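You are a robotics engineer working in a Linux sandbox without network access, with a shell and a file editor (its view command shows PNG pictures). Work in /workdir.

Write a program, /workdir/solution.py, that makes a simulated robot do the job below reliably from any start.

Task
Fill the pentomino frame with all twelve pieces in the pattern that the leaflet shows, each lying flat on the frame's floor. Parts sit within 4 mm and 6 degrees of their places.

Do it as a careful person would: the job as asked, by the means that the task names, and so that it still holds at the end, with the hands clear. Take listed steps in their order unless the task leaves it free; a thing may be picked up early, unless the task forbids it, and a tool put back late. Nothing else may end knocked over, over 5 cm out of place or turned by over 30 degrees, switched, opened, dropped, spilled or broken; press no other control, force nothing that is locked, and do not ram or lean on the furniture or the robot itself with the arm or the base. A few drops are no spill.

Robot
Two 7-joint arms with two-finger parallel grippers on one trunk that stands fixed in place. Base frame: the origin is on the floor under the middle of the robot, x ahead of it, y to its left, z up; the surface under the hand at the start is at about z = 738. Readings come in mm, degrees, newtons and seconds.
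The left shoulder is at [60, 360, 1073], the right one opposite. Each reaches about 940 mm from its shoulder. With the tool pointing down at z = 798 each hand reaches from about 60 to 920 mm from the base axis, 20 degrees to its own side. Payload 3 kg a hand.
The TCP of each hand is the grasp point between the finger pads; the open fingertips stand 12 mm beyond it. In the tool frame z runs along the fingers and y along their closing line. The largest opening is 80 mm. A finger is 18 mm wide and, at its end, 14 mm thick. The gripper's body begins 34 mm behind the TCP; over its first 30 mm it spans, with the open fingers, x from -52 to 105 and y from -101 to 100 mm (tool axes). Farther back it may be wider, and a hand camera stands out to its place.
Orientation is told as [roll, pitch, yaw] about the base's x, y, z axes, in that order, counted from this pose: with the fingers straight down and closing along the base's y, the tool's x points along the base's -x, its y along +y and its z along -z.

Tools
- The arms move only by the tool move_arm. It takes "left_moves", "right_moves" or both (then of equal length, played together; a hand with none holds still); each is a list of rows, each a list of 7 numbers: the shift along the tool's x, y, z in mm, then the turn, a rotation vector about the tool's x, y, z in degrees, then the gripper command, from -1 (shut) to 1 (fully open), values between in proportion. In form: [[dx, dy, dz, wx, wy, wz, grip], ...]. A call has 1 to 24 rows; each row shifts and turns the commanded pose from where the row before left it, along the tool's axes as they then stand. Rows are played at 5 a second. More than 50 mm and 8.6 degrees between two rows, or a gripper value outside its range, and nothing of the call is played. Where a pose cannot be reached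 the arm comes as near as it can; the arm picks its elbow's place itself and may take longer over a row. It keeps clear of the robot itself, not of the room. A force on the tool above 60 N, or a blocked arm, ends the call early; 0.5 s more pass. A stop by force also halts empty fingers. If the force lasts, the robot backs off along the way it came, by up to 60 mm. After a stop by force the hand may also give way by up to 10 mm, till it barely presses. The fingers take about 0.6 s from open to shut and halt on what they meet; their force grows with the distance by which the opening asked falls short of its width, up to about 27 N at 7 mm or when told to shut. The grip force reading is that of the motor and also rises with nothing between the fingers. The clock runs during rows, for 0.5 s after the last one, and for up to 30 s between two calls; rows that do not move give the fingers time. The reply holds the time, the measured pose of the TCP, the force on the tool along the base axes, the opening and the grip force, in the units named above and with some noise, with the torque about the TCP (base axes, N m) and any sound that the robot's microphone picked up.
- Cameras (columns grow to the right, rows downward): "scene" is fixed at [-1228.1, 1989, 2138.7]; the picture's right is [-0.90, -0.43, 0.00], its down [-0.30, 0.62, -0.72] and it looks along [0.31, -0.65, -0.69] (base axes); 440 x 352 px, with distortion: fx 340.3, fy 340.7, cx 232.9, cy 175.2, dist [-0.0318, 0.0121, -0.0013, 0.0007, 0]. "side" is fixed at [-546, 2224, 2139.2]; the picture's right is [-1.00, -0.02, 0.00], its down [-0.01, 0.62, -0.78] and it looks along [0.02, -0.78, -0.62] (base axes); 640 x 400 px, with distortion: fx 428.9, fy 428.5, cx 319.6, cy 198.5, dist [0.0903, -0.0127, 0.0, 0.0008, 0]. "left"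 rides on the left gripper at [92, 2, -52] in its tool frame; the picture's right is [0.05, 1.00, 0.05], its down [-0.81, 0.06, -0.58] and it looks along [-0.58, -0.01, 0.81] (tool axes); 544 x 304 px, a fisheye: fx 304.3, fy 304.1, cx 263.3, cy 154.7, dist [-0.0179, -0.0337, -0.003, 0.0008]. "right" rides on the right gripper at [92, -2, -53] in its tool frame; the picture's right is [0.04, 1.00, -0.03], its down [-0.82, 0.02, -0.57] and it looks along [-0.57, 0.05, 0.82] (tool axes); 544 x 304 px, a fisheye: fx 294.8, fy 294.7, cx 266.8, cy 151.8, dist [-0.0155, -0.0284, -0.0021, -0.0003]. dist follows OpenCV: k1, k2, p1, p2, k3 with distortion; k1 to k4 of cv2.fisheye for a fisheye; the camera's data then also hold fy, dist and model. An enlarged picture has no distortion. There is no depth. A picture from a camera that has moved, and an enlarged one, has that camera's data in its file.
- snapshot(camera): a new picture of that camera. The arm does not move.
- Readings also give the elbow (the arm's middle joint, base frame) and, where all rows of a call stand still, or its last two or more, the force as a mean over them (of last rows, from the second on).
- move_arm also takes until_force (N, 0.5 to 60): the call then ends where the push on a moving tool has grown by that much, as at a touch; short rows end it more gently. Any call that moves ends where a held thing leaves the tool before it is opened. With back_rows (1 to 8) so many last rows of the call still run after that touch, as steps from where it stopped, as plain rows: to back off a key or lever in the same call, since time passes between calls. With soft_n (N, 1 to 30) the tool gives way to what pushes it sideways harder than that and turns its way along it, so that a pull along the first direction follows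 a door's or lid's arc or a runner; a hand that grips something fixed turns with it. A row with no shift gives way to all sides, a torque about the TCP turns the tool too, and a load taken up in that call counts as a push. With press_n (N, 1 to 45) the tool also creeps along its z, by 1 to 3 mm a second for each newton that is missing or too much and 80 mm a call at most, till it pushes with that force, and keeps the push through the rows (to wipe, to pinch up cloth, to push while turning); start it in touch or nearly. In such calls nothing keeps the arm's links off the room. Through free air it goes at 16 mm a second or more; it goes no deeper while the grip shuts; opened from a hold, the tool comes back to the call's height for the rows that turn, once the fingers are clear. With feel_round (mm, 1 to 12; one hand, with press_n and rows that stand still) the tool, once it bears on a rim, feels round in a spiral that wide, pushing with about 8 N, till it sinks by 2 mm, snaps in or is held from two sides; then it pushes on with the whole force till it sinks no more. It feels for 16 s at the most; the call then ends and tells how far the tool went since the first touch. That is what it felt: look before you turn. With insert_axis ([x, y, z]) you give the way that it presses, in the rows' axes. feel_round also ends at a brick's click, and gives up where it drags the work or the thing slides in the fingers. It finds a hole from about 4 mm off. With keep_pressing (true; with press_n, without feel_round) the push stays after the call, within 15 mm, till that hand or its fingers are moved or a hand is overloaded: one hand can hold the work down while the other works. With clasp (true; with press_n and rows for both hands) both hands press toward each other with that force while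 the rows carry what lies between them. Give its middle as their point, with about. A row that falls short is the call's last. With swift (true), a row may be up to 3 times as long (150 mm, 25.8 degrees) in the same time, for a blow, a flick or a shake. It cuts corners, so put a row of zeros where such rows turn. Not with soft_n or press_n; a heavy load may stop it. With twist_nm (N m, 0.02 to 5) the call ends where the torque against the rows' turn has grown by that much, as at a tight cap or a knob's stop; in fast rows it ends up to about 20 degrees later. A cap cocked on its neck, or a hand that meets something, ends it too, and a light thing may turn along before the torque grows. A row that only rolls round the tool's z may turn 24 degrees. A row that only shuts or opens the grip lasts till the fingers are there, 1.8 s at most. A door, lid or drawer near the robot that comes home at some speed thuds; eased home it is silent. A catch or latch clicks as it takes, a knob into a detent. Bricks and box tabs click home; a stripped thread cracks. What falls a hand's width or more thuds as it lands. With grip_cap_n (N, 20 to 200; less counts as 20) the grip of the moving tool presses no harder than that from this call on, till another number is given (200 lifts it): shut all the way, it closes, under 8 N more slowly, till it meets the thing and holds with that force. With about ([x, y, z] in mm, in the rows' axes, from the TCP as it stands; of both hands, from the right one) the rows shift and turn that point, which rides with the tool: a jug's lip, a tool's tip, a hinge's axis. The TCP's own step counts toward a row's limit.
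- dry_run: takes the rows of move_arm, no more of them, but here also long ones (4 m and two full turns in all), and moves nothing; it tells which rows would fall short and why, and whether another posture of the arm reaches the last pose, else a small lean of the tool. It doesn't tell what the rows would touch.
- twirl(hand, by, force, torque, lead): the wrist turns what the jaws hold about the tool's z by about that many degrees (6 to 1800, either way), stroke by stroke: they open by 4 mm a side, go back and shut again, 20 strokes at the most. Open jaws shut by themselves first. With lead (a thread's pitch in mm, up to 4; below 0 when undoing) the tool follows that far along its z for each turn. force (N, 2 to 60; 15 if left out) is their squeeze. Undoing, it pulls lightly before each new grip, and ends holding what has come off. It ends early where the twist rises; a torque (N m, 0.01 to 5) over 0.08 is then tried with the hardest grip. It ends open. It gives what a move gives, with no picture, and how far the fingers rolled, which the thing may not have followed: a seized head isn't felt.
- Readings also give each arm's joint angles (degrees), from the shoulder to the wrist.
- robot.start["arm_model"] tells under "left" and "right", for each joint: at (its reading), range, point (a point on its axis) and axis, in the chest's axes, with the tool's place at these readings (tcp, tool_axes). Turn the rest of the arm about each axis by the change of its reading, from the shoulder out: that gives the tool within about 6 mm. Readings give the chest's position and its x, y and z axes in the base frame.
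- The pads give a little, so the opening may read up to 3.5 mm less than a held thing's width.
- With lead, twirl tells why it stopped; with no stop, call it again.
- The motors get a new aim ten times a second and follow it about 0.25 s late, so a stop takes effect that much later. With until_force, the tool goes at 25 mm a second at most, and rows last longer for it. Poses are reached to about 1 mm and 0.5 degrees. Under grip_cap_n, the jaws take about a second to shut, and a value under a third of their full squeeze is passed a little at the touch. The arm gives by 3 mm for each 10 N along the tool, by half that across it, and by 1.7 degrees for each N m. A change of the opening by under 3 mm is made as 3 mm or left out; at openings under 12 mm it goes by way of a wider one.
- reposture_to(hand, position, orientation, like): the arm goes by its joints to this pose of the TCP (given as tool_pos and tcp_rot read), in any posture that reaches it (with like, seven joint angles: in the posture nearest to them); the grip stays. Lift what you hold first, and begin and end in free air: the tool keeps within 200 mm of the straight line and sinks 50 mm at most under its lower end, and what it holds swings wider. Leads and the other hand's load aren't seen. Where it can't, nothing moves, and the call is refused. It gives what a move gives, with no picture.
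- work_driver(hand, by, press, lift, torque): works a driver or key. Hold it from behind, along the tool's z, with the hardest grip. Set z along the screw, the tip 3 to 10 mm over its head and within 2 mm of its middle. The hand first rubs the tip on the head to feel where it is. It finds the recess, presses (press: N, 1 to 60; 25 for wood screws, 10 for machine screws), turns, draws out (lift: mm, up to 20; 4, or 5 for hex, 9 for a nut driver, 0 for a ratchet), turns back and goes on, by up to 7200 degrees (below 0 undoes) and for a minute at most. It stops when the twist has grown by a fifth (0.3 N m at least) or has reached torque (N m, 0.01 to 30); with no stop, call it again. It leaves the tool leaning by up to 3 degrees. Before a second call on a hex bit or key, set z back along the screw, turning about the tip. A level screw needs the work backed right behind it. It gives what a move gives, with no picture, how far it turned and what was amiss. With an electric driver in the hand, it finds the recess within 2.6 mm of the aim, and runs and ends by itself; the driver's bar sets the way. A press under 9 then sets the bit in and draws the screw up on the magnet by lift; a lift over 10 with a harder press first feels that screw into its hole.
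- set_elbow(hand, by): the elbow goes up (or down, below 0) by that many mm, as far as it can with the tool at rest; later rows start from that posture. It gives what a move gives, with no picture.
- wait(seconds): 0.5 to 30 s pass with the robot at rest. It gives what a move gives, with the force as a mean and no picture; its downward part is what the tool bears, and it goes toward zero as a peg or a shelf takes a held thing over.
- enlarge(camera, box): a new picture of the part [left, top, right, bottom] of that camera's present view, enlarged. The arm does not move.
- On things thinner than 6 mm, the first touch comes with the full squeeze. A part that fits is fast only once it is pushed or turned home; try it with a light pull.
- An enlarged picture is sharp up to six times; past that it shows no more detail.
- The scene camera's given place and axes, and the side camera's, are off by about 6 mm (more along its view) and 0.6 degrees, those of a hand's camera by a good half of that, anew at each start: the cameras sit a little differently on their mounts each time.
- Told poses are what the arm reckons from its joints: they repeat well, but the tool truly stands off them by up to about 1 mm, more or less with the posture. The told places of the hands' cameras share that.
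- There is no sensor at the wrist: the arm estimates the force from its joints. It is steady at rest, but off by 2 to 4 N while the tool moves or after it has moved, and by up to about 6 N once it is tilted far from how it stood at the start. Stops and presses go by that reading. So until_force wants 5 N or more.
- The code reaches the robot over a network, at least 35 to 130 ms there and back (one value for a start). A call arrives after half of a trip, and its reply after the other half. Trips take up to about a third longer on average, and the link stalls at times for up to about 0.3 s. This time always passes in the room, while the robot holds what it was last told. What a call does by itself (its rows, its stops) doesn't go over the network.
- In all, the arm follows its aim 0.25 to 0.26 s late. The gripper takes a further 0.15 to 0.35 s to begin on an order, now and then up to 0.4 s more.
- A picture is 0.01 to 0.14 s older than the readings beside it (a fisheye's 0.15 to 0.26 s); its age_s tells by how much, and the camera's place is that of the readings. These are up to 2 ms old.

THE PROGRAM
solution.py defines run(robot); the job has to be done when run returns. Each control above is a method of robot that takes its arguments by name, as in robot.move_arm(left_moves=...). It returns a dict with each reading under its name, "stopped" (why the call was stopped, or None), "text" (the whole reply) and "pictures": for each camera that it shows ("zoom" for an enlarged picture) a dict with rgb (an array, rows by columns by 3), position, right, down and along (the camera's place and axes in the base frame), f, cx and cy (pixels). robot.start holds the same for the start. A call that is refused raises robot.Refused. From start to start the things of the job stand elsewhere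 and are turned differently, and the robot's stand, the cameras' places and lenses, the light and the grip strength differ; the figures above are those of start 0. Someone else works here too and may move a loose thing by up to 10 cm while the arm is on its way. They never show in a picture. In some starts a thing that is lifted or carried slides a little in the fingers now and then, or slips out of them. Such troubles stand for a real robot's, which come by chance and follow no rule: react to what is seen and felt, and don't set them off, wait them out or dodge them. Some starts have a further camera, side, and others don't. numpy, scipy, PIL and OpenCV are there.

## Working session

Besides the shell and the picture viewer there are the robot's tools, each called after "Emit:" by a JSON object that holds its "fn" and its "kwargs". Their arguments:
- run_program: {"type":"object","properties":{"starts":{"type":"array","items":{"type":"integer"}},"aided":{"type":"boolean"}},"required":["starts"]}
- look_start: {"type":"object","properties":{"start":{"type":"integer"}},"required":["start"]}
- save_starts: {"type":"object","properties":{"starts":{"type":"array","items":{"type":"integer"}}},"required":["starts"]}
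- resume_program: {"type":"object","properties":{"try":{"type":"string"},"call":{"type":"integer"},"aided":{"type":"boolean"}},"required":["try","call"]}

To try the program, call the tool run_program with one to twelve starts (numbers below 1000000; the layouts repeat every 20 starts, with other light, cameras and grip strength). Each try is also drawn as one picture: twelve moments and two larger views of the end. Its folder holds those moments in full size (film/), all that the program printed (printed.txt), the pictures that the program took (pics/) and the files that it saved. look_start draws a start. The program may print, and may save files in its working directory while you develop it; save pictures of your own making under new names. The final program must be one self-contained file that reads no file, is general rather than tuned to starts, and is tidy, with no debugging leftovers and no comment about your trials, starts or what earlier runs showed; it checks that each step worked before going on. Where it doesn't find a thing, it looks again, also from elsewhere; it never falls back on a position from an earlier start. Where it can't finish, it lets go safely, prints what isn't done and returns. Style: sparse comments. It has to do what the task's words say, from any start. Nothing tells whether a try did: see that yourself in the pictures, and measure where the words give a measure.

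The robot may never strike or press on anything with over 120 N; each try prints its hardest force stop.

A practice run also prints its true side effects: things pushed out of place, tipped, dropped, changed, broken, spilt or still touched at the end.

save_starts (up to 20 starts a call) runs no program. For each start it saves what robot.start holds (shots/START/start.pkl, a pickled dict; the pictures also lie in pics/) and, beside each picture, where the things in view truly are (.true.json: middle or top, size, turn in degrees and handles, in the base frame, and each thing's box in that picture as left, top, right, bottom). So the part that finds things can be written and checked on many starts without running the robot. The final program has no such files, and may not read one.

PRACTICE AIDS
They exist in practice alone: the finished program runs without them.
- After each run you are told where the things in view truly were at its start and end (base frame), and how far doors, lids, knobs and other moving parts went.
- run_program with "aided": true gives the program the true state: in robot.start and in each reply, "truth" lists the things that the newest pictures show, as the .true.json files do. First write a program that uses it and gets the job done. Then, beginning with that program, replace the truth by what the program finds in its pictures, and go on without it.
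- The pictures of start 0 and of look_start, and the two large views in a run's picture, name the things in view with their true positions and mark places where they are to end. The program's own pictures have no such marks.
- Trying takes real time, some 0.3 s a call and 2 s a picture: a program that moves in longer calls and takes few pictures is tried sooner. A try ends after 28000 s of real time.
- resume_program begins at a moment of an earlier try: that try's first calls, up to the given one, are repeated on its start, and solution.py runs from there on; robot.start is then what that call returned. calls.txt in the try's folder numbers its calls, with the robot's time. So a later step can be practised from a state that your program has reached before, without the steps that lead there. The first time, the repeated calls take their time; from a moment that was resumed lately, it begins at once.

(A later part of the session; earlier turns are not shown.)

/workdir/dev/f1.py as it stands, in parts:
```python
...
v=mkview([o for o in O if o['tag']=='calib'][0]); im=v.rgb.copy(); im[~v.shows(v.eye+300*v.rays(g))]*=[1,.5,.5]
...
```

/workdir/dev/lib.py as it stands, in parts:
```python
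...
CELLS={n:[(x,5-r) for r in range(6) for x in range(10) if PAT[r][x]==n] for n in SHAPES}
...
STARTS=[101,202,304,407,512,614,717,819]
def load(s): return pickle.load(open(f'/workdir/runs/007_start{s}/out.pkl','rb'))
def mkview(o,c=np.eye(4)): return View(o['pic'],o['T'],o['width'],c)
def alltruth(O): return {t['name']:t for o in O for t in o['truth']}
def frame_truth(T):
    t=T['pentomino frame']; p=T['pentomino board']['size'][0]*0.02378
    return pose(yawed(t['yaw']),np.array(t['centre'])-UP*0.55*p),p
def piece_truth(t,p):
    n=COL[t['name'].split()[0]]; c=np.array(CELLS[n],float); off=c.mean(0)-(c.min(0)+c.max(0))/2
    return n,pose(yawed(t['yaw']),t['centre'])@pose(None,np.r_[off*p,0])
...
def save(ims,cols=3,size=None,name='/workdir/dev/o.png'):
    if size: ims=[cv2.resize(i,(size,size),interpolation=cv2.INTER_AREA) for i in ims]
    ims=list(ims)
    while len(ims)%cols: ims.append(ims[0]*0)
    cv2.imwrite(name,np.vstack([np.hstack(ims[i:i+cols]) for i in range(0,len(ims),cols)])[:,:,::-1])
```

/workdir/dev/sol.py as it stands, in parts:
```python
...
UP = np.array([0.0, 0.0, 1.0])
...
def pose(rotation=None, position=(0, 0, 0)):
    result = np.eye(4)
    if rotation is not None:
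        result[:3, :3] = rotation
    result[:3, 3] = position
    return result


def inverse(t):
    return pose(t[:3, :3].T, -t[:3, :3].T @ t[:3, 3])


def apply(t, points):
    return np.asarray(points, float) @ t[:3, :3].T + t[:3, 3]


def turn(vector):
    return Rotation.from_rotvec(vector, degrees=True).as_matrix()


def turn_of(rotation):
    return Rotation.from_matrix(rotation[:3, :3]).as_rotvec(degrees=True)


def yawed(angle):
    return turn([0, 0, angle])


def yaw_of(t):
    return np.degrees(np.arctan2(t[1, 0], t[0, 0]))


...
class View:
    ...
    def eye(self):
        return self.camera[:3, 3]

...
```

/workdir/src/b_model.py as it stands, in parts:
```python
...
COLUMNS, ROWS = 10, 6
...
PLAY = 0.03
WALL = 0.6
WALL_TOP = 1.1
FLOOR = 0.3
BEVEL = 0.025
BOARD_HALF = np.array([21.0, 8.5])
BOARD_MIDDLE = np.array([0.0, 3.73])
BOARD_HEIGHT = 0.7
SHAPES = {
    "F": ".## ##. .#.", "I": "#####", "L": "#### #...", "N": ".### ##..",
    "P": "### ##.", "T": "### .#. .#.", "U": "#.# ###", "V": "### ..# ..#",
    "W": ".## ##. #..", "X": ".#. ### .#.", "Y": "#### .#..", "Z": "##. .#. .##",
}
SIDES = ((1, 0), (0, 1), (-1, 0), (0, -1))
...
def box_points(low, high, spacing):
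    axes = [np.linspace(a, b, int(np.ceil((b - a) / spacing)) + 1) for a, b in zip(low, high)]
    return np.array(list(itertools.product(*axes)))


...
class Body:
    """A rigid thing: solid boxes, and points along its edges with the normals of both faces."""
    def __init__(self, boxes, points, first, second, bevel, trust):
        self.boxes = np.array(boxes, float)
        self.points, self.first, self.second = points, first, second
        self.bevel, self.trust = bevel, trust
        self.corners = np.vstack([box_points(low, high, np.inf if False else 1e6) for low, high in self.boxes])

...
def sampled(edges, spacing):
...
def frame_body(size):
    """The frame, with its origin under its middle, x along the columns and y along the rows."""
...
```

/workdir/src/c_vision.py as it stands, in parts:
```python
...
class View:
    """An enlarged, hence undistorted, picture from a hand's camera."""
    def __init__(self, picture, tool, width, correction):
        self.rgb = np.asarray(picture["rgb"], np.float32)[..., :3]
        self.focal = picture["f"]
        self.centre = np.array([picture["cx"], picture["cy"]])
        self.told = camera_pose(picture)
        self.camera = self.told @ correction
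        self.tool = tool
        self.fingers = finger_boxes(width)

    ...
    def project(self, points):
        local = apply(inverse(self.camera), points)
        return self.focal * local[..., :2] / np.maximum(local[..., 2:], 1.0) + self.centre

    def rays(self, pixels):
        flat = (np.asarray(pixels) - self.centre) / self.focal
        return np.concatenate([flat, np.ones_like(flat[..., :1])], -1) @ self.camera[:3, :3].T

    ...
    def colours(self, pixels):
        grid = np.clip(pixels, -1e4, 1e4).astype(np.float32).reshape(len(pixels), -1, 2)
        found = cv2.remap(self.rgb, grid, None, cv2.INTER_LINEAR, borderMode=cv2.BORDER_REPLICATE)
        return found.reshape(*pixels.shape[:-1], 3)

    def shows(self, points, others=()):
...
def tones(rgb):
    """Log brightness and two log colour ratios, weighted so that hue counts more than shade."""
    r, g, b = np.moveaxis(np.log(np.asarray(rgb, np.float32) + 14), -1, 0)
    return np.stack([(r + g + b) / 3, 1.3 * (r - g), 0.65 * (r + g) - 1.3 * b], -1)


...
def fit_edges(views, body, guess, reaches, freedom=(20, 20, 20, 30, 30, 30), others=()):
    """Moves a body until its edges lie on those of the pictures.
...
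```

View /workdir/dev/o.png

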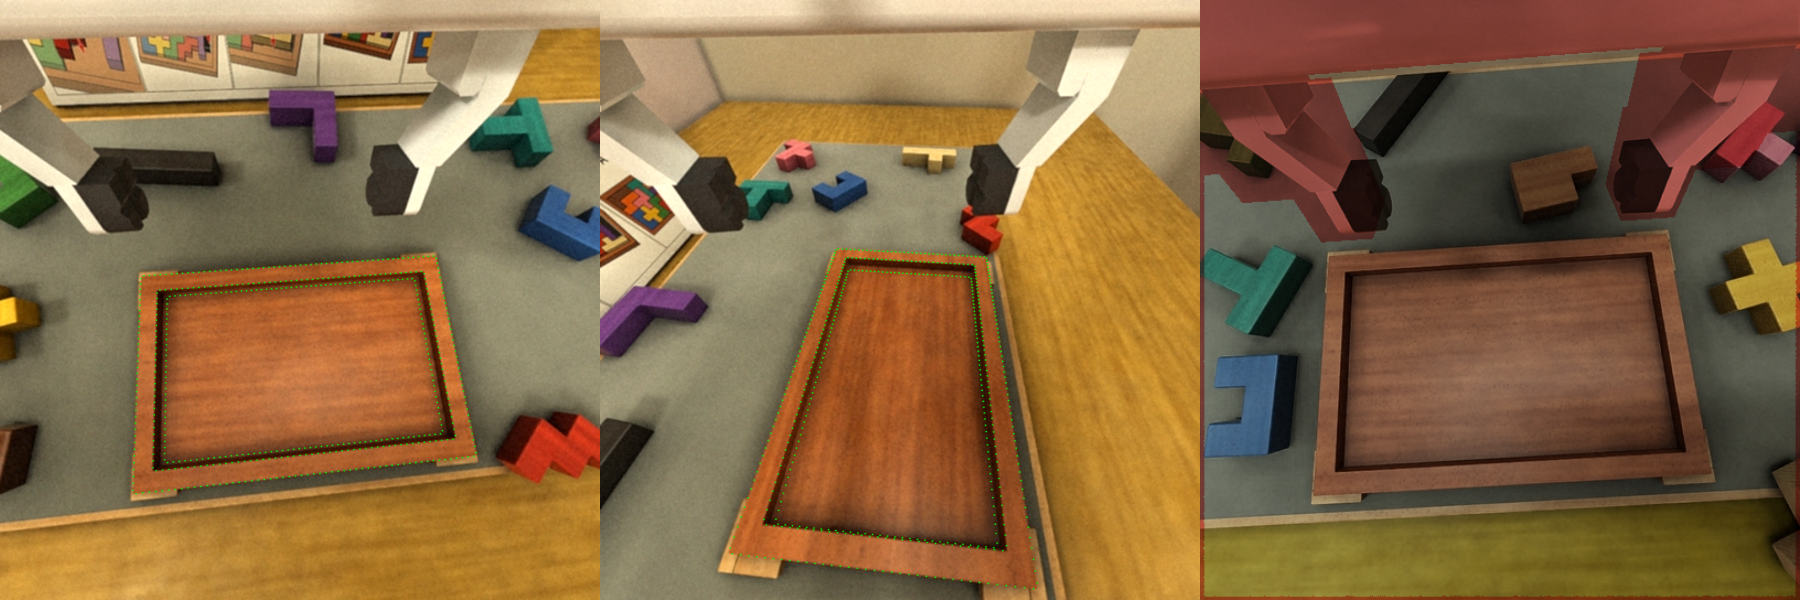

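```bash
cd /workdir; sed -i 's/^FLOOR = 0.3/FLOOR = 0.55/; s/np.inf if False else 1e6/1e6/' src/b_model.py; cd dev; python3 f1.py | tail -4; cat > f2.py <<'E'
from lib import *
for f,i in [('003_start2',0),('003_start23',0),('003_start47',0),('003_start112',0),('002_start0',2)]:
    o=pickle.load(open(f'/workdir/runs/{f}/out.pkl','rb'))[i:i+2]
    A,B=[View(r.get('pictures',r)['zoom'],np.eye(4),80,np.eye(4)) for r in o]
    g=np.stack(np.meshgrid(np.arange(544.),np.arange(544.)),-1)
    w=A.colours((g-B.centre)/B.focal*A.focal+A.centre)
    k=B.focal/A.focal
    M=np.eye(2,3,dtype=np.float32); _,M=cv2.findTransformECC(cv2.GaussianBlur(B.rgb.mean(2),(0,0),k*.6),w.mean(2),M,cv2.MOTION_AFFINE)
    print('zoom ratio',k,'shift',M@[272,272,1]-272,-(k-1)/2,A.centre,B.centre,B.eye-A.eye,turn_of(inverse(A.camera)@B.camera)*100)
ims=[]
for s in STARTS:
    O=load(s);T=alltruth(O);F,p=frame_truth(T)
    o=[o for o in O if o['tag']=='leaflet'][0]; v=mkview(o)
    t=T['pentomino leaflet']; print(s,round(p,2),apply(inverse(F),t['centre']),t['yaw']-T['pentomino frame']['yaw'],apply(inverse(F),v.eye),apply(inverse(F),T['t-shirt box']['centre']),T['t-shirt box']['yaw']-T['pentomino frame']['yaw'])
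    Lf=F@pose(turn([63,0,0]),[0,258,-.7*p])
    g=np.stack(np.meshgrid(np.arange(-260,260.),np.arange(340,-40.,-1),[0]),-1)[:,:,0]
    im=v.colours(v.project(apply(Lf,g))).astype(np.uint8).copy(); cv2.rectangle(im,(50,43),(470,340),(0,255,0)); ims.append(im)
save(ims[:6],3)
E
python3 f2.py
```

```text
101 19.1429 [-0.01 -0.11  0.04  0.04  1.26]
202 19.071559999999998 [-0.02 -0.18  0.08  0.04  1.18]
304 18.88132 [ 0.03 -0.12  0.05 -0.06  1.22]
407 19.57094 [-0.04 -0.43  0.15  0.07  1.04]
zoom ratio 4.5483757062146895 shift [-0.62 -0.96] -1.7741878531073447 [270.2 283.1] [392.9 273. ] [0. 0. 0.] [-0.   -0.22  0.18]
zoom ratio 4.644876325088339 shift [-0.33 -0.93] -1.8224381625441697 [279.5 282.2] [398.9 222.9] [0. 0. 0.] [ 0.    0.22 -0.18]
zoom ratio 4.842063492063493 shift [-0.79 -0.98] -1.9210317460317463 [272.8 276.3] [385.4 203. ] [-0.1  0.   0. ] [-0.02 -0.    0.28]
zoom ratio 4.5134168157423975 shift [-0.69 -1.69] -1.7567084078711988 [276.6 270.4] [406.5 310. ] [0. 0. 0.] [ 0.8   0.21 -0.17]
zoom ratio 3.011097019657578 shift [-1.66  3.78] -1.005548509828789 [253. 277.] [487.5 557. ] [0.1 0.  0.1] [-1.54 -0.33  0.13]
101 19.14 [  2.17 353.13 119.53] 0.0 [ 38.07  27.27 278.73] [-544.88   53.35   17.53] -90.0
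202 19.07 [-17.46 355.52 119.49] 0.0 [ 65.98  27.14 268.49] [-545.78   46.84   14.49] 270.0
304 18.88 [ 70.36 354.21 119.38] 0.0 [ 46.16  26.93 276.78] [-545.03   48.94   18.38] 270.0
407 19.57 [ -0.6  355.24 118.76] 0.0 [-43.05  50.93 316.26] [-545.52   52.07   15.76] -90.0
512 19.71 [ -0.82 355.81 118.84] 0.0 [ 32.29  45.66 309.94] [-544.75   49.12   17.84] 270.0
614 19.81 [-51.35 365.41 118.89] -1.0 [ 55.33  39.59 295.39] [-544.78   53.7    17.89] 270.0
717 18.83 [-17.73 348.01 119.36] 0.0 [ 39.64  48.66 312.76] [-544.58   44.92   17.36] 270.0
819 18.74 [  3.65 350.67 119.31] 0.0 [-66.53  25.65 266.81] [-544.39   50.58   18.31] 270.0
```

View /workdir/dev/o.png

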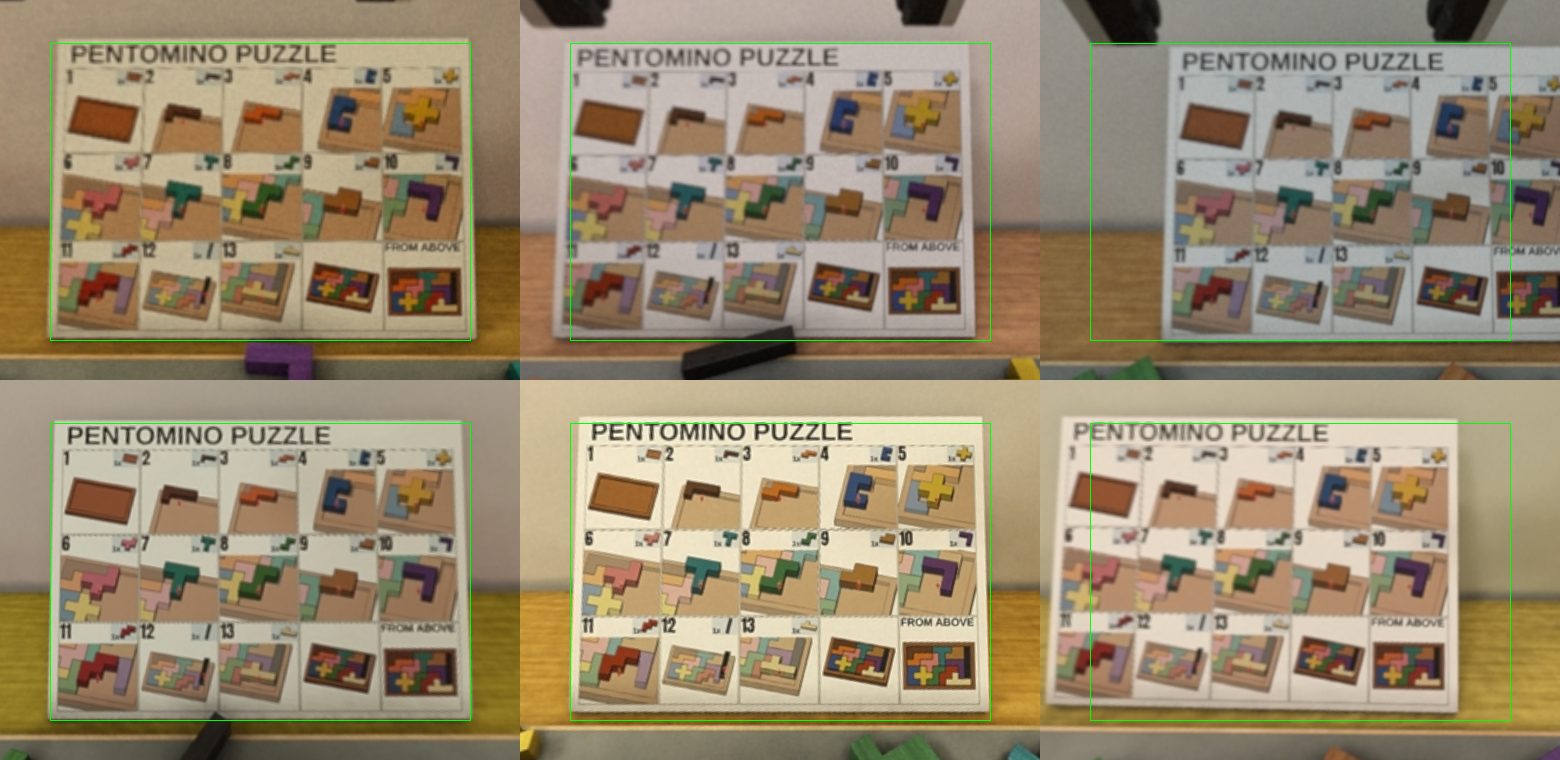

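```bash
cd /workdir; sed -i 's/^FLOOR = 0.55/FLOOR = 0.6/' src/b_model.py; sed -i 's/self.centre = np.array(\[picture\["cx"\], picture\["cy"\]\])/self.centre = np.array([picture["cx"], picture["cy"]]) - 0.25/' src/c_vision.py
cat > src/d_find.py <<'E'

class Chart:
    """A picture redrawn on a plane, with one map of edge strength for each direction."""

    DIRECTIONS = 12

    def __init__(self, view, plane, half, step, others=()):
        self.view, self.plane, self.step = view, plane, step
        self.half = np.ceil(np.asarray(half) / step).astype(int)
        xs, ys = (np.arange(-n, n + 1) * step for n in self.half)
        self.world = apply(plane, np.stack(np.meshgrid(xs, ys, [0.0]), -1)[:, :, 0])
        self.valid = view.shows(self.world, others)
        self.rgb = np.mean([view.colours(view.project(self.world + plane[:3, :2] @ nudge * step / 3))
                            for nudge in np.array(SIDES)], axis=0)
        self.tones = tones(self.rgb)
        gx, gy = (cv2.Scharr(self.tones, cv2.CV_32F, *d, scale=1 / 32) for d in ((1, 0), (0, 1)))
        xx, yy, xy = (gx * gx).sum(-1), (gy * gy).sum(-1), (gx * gy).sum(-1)
        strength = (xx + yy) / (xx + yy + 0.06 ** 2)
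        facing = np.arctan2(2 * xy, xx - yy) / 2
        self.maps = []
        for k in range(self.DIRECTIONS):
            aligned = strength * np.sin(facing - k * np.pi / self.DIRECTIONS) ** 8
            aligned = np.where(self.valid, aligned, 0.3).astype(np.float32)
            self.maps.append(cv2.GaussianBlur(aligned, (0, 0), 0.7))

    def marks(self, points, directions, weights):
        """Template entries (map, column, row, weight) for edge points given in the plane's axes."""
        kinds = np.rint(np.arctan2(directions[:, 1], directions[:, 0]) / np.pi * self.DIRECTIONS)
        return self.spots(points, kinds.astype(int) % self.DIRECTIONS, weights)

    def spots(self, points, kinds, weights):
        columns, rows = np.rint(points[:, :2] / self.step).astype(int).T.tolist()
        kinds, weights = (np.broadcast_to(x, len(points)).tolist() for x in (kinds, weights))
        return list(zip(kinds, columns, rows, weights))

    def match(self, templates, extra=(), within=None):
        """The best score, its place and the template's number, for each template; best first."""
        margin = max(max(abs(m[1]), abs(m[2])) for template in templates for m in template)
        maps = [np.pad(m, margin) for m in (*self.maps, *extra)]
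        left, top = (0, 0) if within is None else np.maximum(self.half - round(within / self.step), 0)
        height, width = self.valid.shape[0] - 2 * top, self.valid.shape[1] - 2 * left
        found = []
        for number, template in enumerate(templates):
            score = np.zeros((height, width), np.float32)
            for kind, column, row, weight in template:
                x, y = margin + left + column, margin + top + row
                cv2.scaleAdd(maps[kind][y:y + height, x:x + width], weight, score, score)
            _, best, _, (x, y) = cv2.minMaxLoc(score)
            found.append((best, self.world[top + y, left + x], number))
        return sorted(found, key=lambda item: -item[0])


def find_frame(view, table, size):
    """The frame as one picture shows it, supposing cells of the given size."""
    body = frame_body(size)
    top = table + (BOARD_HEIGHT + WALL_TOP) * size
    ray = view.rays(np.array(view.rgb.shape[1::-1]) * [0.5, 0.4])
    chart = Chart(view, pose(None, view.eye + ray * (top - view.eye[2]) / ray[2]), (240, 340), 2.5)
    rim = np.flatnonzero(body.trust == 1)[::4]
    points, directions = body.points[rim], np.cross(body.first, body.second)[rim]
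    choices = list(itertools.product(np.arange(-120, -59, 2.0), np.arange(0.92, 1.09, 0.02)))
    templates = [chart.marks(scale * points @ yawed(yaw).T, directions @ yawed(yaw).T, 1 / len(rim))
                 for yaw, scale in choices]
    _, point, number = chart.match(templates)[0]
    yaw, scale = choices[number]
    guess = pose(yawed(yaw), view.eye + (point - view.eye) / scale - UP * WALL_TOP * size)
    return fit_edges([view], body, guess, (5, 3, 2, 1))


def calibrate(sightings, size):
    """Finds each camera's mounting error, the frame's pose and the cell size.

    A sighting is (hand, the camera's told pose, the frame's pose in the camera for that size).
    """
    hands = sorted({hand for hand, _, _ in sightings})
    first = sightings[0][1] @ sightings[0][2]

    def unpack(x):
        errors = {hand: pose(turn(e[3:]), e[:3]) for hand, e in zip(hands, x[5:].reshape(-1, 6))}
        return errors, pose(yawed(x[3]), x[:3]), size * x[4]

    def misses(x):
        errors, frame, _ = unpack(x)
        result = [(x[5:].reshape(-1, 6) / [4, 4, 4, 0.6, 0.6, 0.6]).ravel()]
        for hand, told, seen in sightings:
            off = inverse(frame) @ told @ errors[hand] @ pose(seen[:3, :3], seen[:3, 3] * x[4])
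            result += [off[:3, 3] / 0.4, turn_of(off) / 0.1]
        return np.concatenate(result)

    start = np.r_[first[:3, 3], yaw_of(first), 1.0, np.zeros(6 * len(hands))]
    return unpack(least_squares(misses, start, loss="soft_l1", f_scale=2.0, x_scale="jac").x)

E
cat > src/e_leaflet.py <<'E'

# The leaflet leans behind the board. Its panels run in rows of five: the empty frame,
# one step for each piece, the finished puzzle, and last the plan from above.
LEAFLET_SLOPE = 62.5
LEAFLET_SET_BACK = 24.0
PANEL = np.array([81.6, 86.5])
PLAN_WIDTH = 75.0
PLAN_IN_CELLS = np.array([COLUMNS, ROWS]) + 2 * (WALL + PLAY)


def plan_body():
    half = np.r_[PLAN_IN_CELLS / PLAN_IN_CELLS[0] * PLAN_WIDTH / 2, 0]
    sides = [(np.array([dx, dy, 0]), np.array([-dy, dx, 0])) for dx, dy in SIDES]
    edges = [((out - along) * half, (out + along) * half, UP, out, 1) for out, along in sides]
    points, first, second, trust = sampled(edges, 3.0)
    return Body([[-half - UP, half]], points, first, second, 0.0, trust)


def against_paper(chart):
    """The chart's colours as shares of the white of the paper nearby."""
    reach = round(70 / chart.step)
    white = cv2.dilate(cv2.blur(chart.rgb * chart.valid[..., None], (3, 3)), np.ones((reach, reach)))
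    return chart.rgb / np.maximum(cv2.blur(white, (reach // 2, reach // 2)), 20)


def find_plan(view, sheet):
    """The pose of the plan from above: a dark, upright rectangle with paper all round it."""
    chart = Chart(view, sheet @ pose(None, (0, 130, 0)), (360, 150), 1.5)
    paper = np.clip(3 * against_paper(chart).min(-1) - 1.4, 0, 1).astype(np.float32)
    body = plan_body()
    weight, kind = 0.5 / len(body.points), Chart.DIRECTIONS
    choices = list(itertools.product((-3, 0, 3), np.arange(0.9, 1.11, 0.025)))
    templates = []
    for tilt, scale in choices:
        points = scale * body.points @ yawed(tilt).T
        templates.append(chart.marks(points, np.cross(body.first, body.second), weight)
                         + chart.spots(points + 2 * body.second, kind, weight)
                         + chart.spots(points - 2 * body.second, kind, -weight))
    score, point, number = chart.match(templates, [paper])[0]
    tilt, scale = choices[number]
    if score < 0.6:
        return None
    return pose(sheet[:3, :3] @ yawed(tilt), view.eye + (point - view.eye) / scale)


def placements():
    for name, drawing in SHAPES.items():
        cells = np.array([(x, y) for y, row in enumerate(drawing.split())
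                          for x, mark in enumerate(row) if mark == "#"])
        forms = set()
        for order, sx, sy in itertools.product((1, -1), repeat=3):
            form = cells[:, ::order] * (sx, sy)
            forms.add(tuple(sorted(map(tuple, (form - form.min(0)).tolist()))))
        for form in sorted(forms):
            width, height = np.max(form, axis=0)
            for dx, dy in itertools.product(range(COLUMNS - width), range(ROWS - height)):
                yield name, [(x + dx, y + dy) for x, y in form]


def read_pattern(view, plan):
    """The cells of each piece: the tiling whose pieces are most even in colour. None if unclear."""
    fit = fit_edges([view], plan_body(), plan, (2.5, 1.5, 1, 0.5), (3, 3, 10, 5, 5, 3))
    grid = np.stack(np.meshgrid(np.arange(COLUMNS), np.arange(ROWS), [0], indexing="ij"), -1)
    spots = grid - [(COLUMNS - 1) / 2, (ROWS - 1) / 2, 0] + box_points([-0.2, -0.2, 0], [0.2, 0.2, 0], 0.1)
    pixels = view.project(apply(fit.place, spots * PLAN_WIDTH / PLAN_IN_CELLS[0]))
    shades = np.median(tones(view.colours(pixels)), axis=2)
    options = list(placements())
    covers = np.zeros((COLUMNS * ROWS + len(SHAPES), len(options)))
    strays = np.zeros((len(options), 5))
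    for number, (name, cells) in enumerate(options):
        xs, ys = np.array(cells).T
        covers[xs * ROWS + ys, number] = covers[COLUMNS * ROWS + list(SHAPES).index(name), number] = 1
        strays[number] = np.linalg.norm(shades[xs, ys] - np.median(shades[xs, ys], axis=0), axis=1)
    tiling = linprog(np.minimum(strays, 0.3).sum(1), A_eq=covers, b_eq=np.ones(len(covers)),
                     bounds=(0, 1), integrality=np.ones(len(options)), options={"time_limit": 20})
    if tiling.x is None or (strays[tiling.x > 0.5] > 0.2).sum() > 3:
        return None
    return dict(options[number] for number in np.flatnonzero(tiling.x > 0.5))


def read_steps(view, plan, pattern):
    """The pieces in the order of the steps, each with its printed tone.

    A step shows its new piece in full colour and the earlier ones pale.
    """
    middle = np.r_[PANEL * [-2, 1], 0]
    chart = Chart(view, plan @ pose(None, middle), PANEL * [2.5, 1.5], 1.0)
    shades = tones(200 * against_paper(chart))

    def patch(point, half):
        x, y = np.rint((point - middle[:2]) / chart.step).astype(int) + chart.half
        return np.s_[max(y - half, 0):y + half + 1, max(x - half, 0):x + half + 1]

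    names, printed = list(pattern), []
    for name in names:
        points = (np.array(pattern[name]) - [(COLUMNS - 1) / 2, (ROWS - 1) / 2]) * PLAN_WIDTH / PLAN_IN_CELLS[0]
        printed.append(np.median([shades[patch(point, 1)] for point in points], axis=(0, 1, 2)))
    likeness = np.exp(-np.sum((shades[:, :, None] - np.array(printed)) ** 2, -1) / (2 * 0.2 ** 2))
    likeness = cv2.blur(likeness.astype(np.float32), (3, 7))
    scores = [likeness[patch(PANEL * [k % 5 - 4, 2 - k // 5] + [0, 2], 28)].max((0, 1))
              for k in range(1, len(names) + 1)]
    _, order = linear_sum_assignment(np.array(scores), maximize=True)
    return {names[k]: printed[k] for k in order}

E
cat > dev/f3.py <<'E'
from lib import *
R={}
for s in STARTS:
    O=load(s);T=alltruth(O);F,p=frame_truth(T)
    t=time.time(); fs=[find_frame(mkview(o),738,19.3) for o in O[:4]]; t=time.time()-t
    body=frame_body(19.3); sight=[]
    best=max(fs,key=lambda f:f.support*f.count)
    for o in O:
        if o['tag'] in('calib','survey'):
            v=mkview(o); f=fit_edges([v],body,F,(8,5,3,2,1,1))
            if f.support>.8 and f.count>150: sight.append((o['hand'],v.told,inverse(v.camera)@f.place))
    E,Fr,sz=calibrate(sight,19.3)
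    res=np.array([np.r_[(d:=inverse(Fr)@c@E[h]@pose(x[:3,:3],x[:3,3]*sz/19.3))[:3,3],turn_of(d)] for h,c,x in sight])
    print(s,np.array([f.support for f in fs]),np.array([np.linalg.norm(f.place[:3,3]-F[:3,3]) for f in fs]).round(),round(t,1),'| p %.2f %.2f'%(p,sz),Fr[:3,3]-F[:3,3],len(sight),res.std(0))
    o=[o for o in O if o['tag']=='leaflet'][0]; v=mkview(o,E[o['hand']])
    sheet=Fr@pose(turn([LEAFLET_SLOPE,0,0]),[0,(BOARD_MIDDLE[1]+BOARD_HALF[1])*sz+LEAFLET_SET_BACK,-.7*sz])
    t=time.time(); plan=find_plan(v,sheet); pat=read_pattern(v,plan); st=read_steps(v,plan,CELLS)
    print('    ',apply(inverse(sheet),plan[:3,3]),pat and all(sorted(pat[n])==sorted(CELLS[n]) for n in pat),''.join(st),round(time.time()-t,1),*[np.r_[e[:3,3],turn_of(e)] for e in E.values()])
    R[s]=(E,Fr,sz,st)
pickle.dump(R,open('cal.pkl','wb'))
D={n:[] for n in SHAPES};A={n:[] for n in SHAPES}
for s in STARTS:
    O=load(s);T=alltruth(O);E,Fr,sz,st=R[s]
    for o in O[:4]:
        v=mkview(o,E[o['hand']])
        P=apply(Fr,box_points(np.r_[BOARD_MIDDLE-BOARD_HALF,0]*sz,np.r_[BOARD_MIDDLE+BOARD_HALF,0]*sz,15)); P=P[v.shows(P,[(Fr,frame_body(sz).boxes)])]
        bt=np.median(tones(v.colours(v.project(P))),0)
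        for t in T.values():
            if t['name'].endswith(' pentomino') and not t['tilt']:
                n,X=piece_truth(t,sz); c=np.array(CELLS[n],float); P=apply(X,np.c_[(c-c.mean(0))*sz,np.full(5,sz/2)])
                if v.shows(P).all(): a=np.median(tones(v.colours(v.project(P))),0)-bt; A[n].append(a); D[n].append(a-st[n])
for n in D: print(n,np.mean(A[n],0),np.std(A[n],0),'| printed',np.mean([R[s][3][n] for s in R],0),'diff',np.mean(D[n],0),np.std(D[n],0))
E
cd dev; python3 f3.py
```

```text
101 [0.87 0.94 0.47 0.93] [  9.  13. 515.   3.] 1.2 | p 19.14 19.21 [ 0.34  0.54 -0.38] 11 [0.89 0.28 0.37 0.28 1.14 0.18]
     [165.14  46.36  -8.62] None LNUXFTZPVWIY 0.8 [-0.17  1.07 -1.05 -0.02 -0.17 -0.27] [-1.44 -1.08  4.24  0.13  0.11  0.04]
202 [0.78 0.98 0.61 0.92] [ 16.   6. 561.   5.] 1.3 | p 19.07 19.08 [-0.08 -0.28 -0.76] 11 [0.57 0.32 0.27 0.08 0.07 0.04]
     [148.04  45.58 -17.56] None LNUXFTZPVWIY 0.8 [-1.41  0.08 -0.52  0.33  0.05  0.33] [-1.57 -0.5   1.03 -0.1   0.21  0.15]
304 [0.96 0.75 0.49 0.89] [ 11.  38. 518.  10.] 1.2 | p 18.88 18.93 [ 0.19  0.   -0.32] 11 [0.21 0.35 0.19 0.11 0.04 0.03]
     [239.21  46.51 -17.8 ] True LNUXFTZPVWIY 0.8 [ 1.48  1.13  1.3   0.08 -0.13  0.16] [ 0.98  4.61 -0.29 -0.05  0.08 -0.05]
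407 [0.55 0.96 0.95 0.99] [523.   8.  18.   3.] 1.2 | p 19.57 19.59 [ 0.18  0.42 -0.07] 10 [0.35 0.16 0.14 0.08 0.12 0.05]
     [168.76  42.12  -8.7 ] None LNUXFTZPVWIY 0.8 [-0.42  2.97  2.14  0.23 -0.05  0.04] [ 2.36 -0.76 -6.55 -0.09 -0.17 -0.28]
512 [0.89 0.84 0.54 0.96] [ 19.  45. 522.   8.] 1.2 | p 19.71 18.96 [-0.25  0.55  6.7 ] 7 [2.98 0.73 8.66 0.18 0.15 0.03]
     [165.47  40.55 -17.63] True LNUXFTZPVWIY 0.8 [ 0.25  1.98  0.19 -0.38 -0.11  0.47] [-2.4  -4.49 -3.18 -0.18  0.09  0.18]
614 [0.85 0.93 0.66 0.93] [ 24.  14. 563.  14.] 1.2 | p 19.81 19.84 [-0.38  0.49  0.6 ] 7 [1.92 0.13 0.31 0.25 1.46 0.17]
     [109.17  42.64 -17.95] None LNUXFTZPVWIY 0.8 [ 1.27 -0.27 -0.62  0.35 -0.34  0.22] [-0.5   0.34  2.55  0.22  0.4  -0.27]
717 [0.96 0.98 0.74 0.93] [ 12.   8. 568.  12.] 1.2 | p 18.83 18.88 [ 0.08 -0.23 -1.  ] 11 [2.99 0.2  0.27 0.12 0.05 0.05]
     [148.14  43.68  -8.59] True LNUXFTZPVWIY 0.8 [0.42 1.32 4.29 0.03 0.08 0.69] [-2.91  1.78 -0.85 -0.14  0.08 -0.04]
819 [0.48 0.91 0.84 0.97] [205.  16.  15.  12.] 1.2 | p 18.74 18.81 [-0.62  0.21 -2.71] 8 [0.61 0.25 0.81 0.57 0.99 0.27]
     [170.67  48.73 -17.67] None LNUXFTZPVWIY 0.8 [-4.4  -0.52 -2.31 -0.14  0.73 -0.17] [ 0.35 -1.3   1.08 -0.06  0.02  0.25]
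F [0.19 0.65 0.12] [0.1  0.08 0.07] | printed [4.83 0.58 0.28] diff [-4.64  0.07 -0.14] [0.11 0.03 0.03]
I [-0.79  0.08  0.03] [0.07 0.02 0.02] | printed [3.74 0.22 0.2 ] diff [-4.53 -0.13 -0.18] [0.09 0.06 0.12]
L [-0.25  0.38  0.42] [0.21 0.09 0.11] | printed [4.1  0.55 0.68] diff [-4.35 -0.16 -0.35] [0.21 0.07 0.14]
N [-0.01  0.69  1.09] [0.09 0.09 0.2 ] | printed [4.56 0.74 1.01] diff [-4.59 -0.03  0.14] [0.09 0.05 0.18]
P [0.06 0.43 0.7 ] [0.11 0.07 0.1 ] | printed [4.56 0.42 0.7 ] diff [-4.5   0.02  0.01] [0.14 0.05 0.13]
T [-0.11 -0.82 -0.46] [0.1  0.09 0.08] | printed [ 4.41 -0.54 -0.19] diff [-4.52 -0.29 -0.27] [0.1  0.1  0.05]
U [-0.09 -0.4  -0.8 ] [0.22 0.11 0.18] | printed [ 4.33 -0.17 -0.49] diff [-4.41 -0.27 -0.3 ] [0.26 0.1  0.12]
V [-0.22  0.45 -0.52] [0.1  0.05 0.06] | printed [ 4.33  0.43 -0.32] diff [-4.55  0.01 -0.21] [0.1  0.03 0.05]
W [-0.14  0.96  0.61] [0.16 0.2  0.2 ] | printed [4.24 1.02 0.82] diff [-4.37 -0.07 -0.23] [0.17 0.19 0.18]
X [0.15 0.26 1.27] [0.11 0.05 0.26] | printed [4.81 0.25 1.  ] diff [-4.65  0.01  0.25] [0.1  0.04 0.14]
Y [0.5  0.12 0.3 ] [0.06 0.03 0.09] | printed [5.11 0.11 0.35] diff [-4.61  0.01 -0.07] [0.06 0.02 0.05]
Z [-0.28 -0.54  0.3 ] [0.07 0.07 0.07] | printed [ 4.3  -0.32  0.45] diff [-4.57 -0.22 -0.16] [0.08 0.08 0.08]
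```

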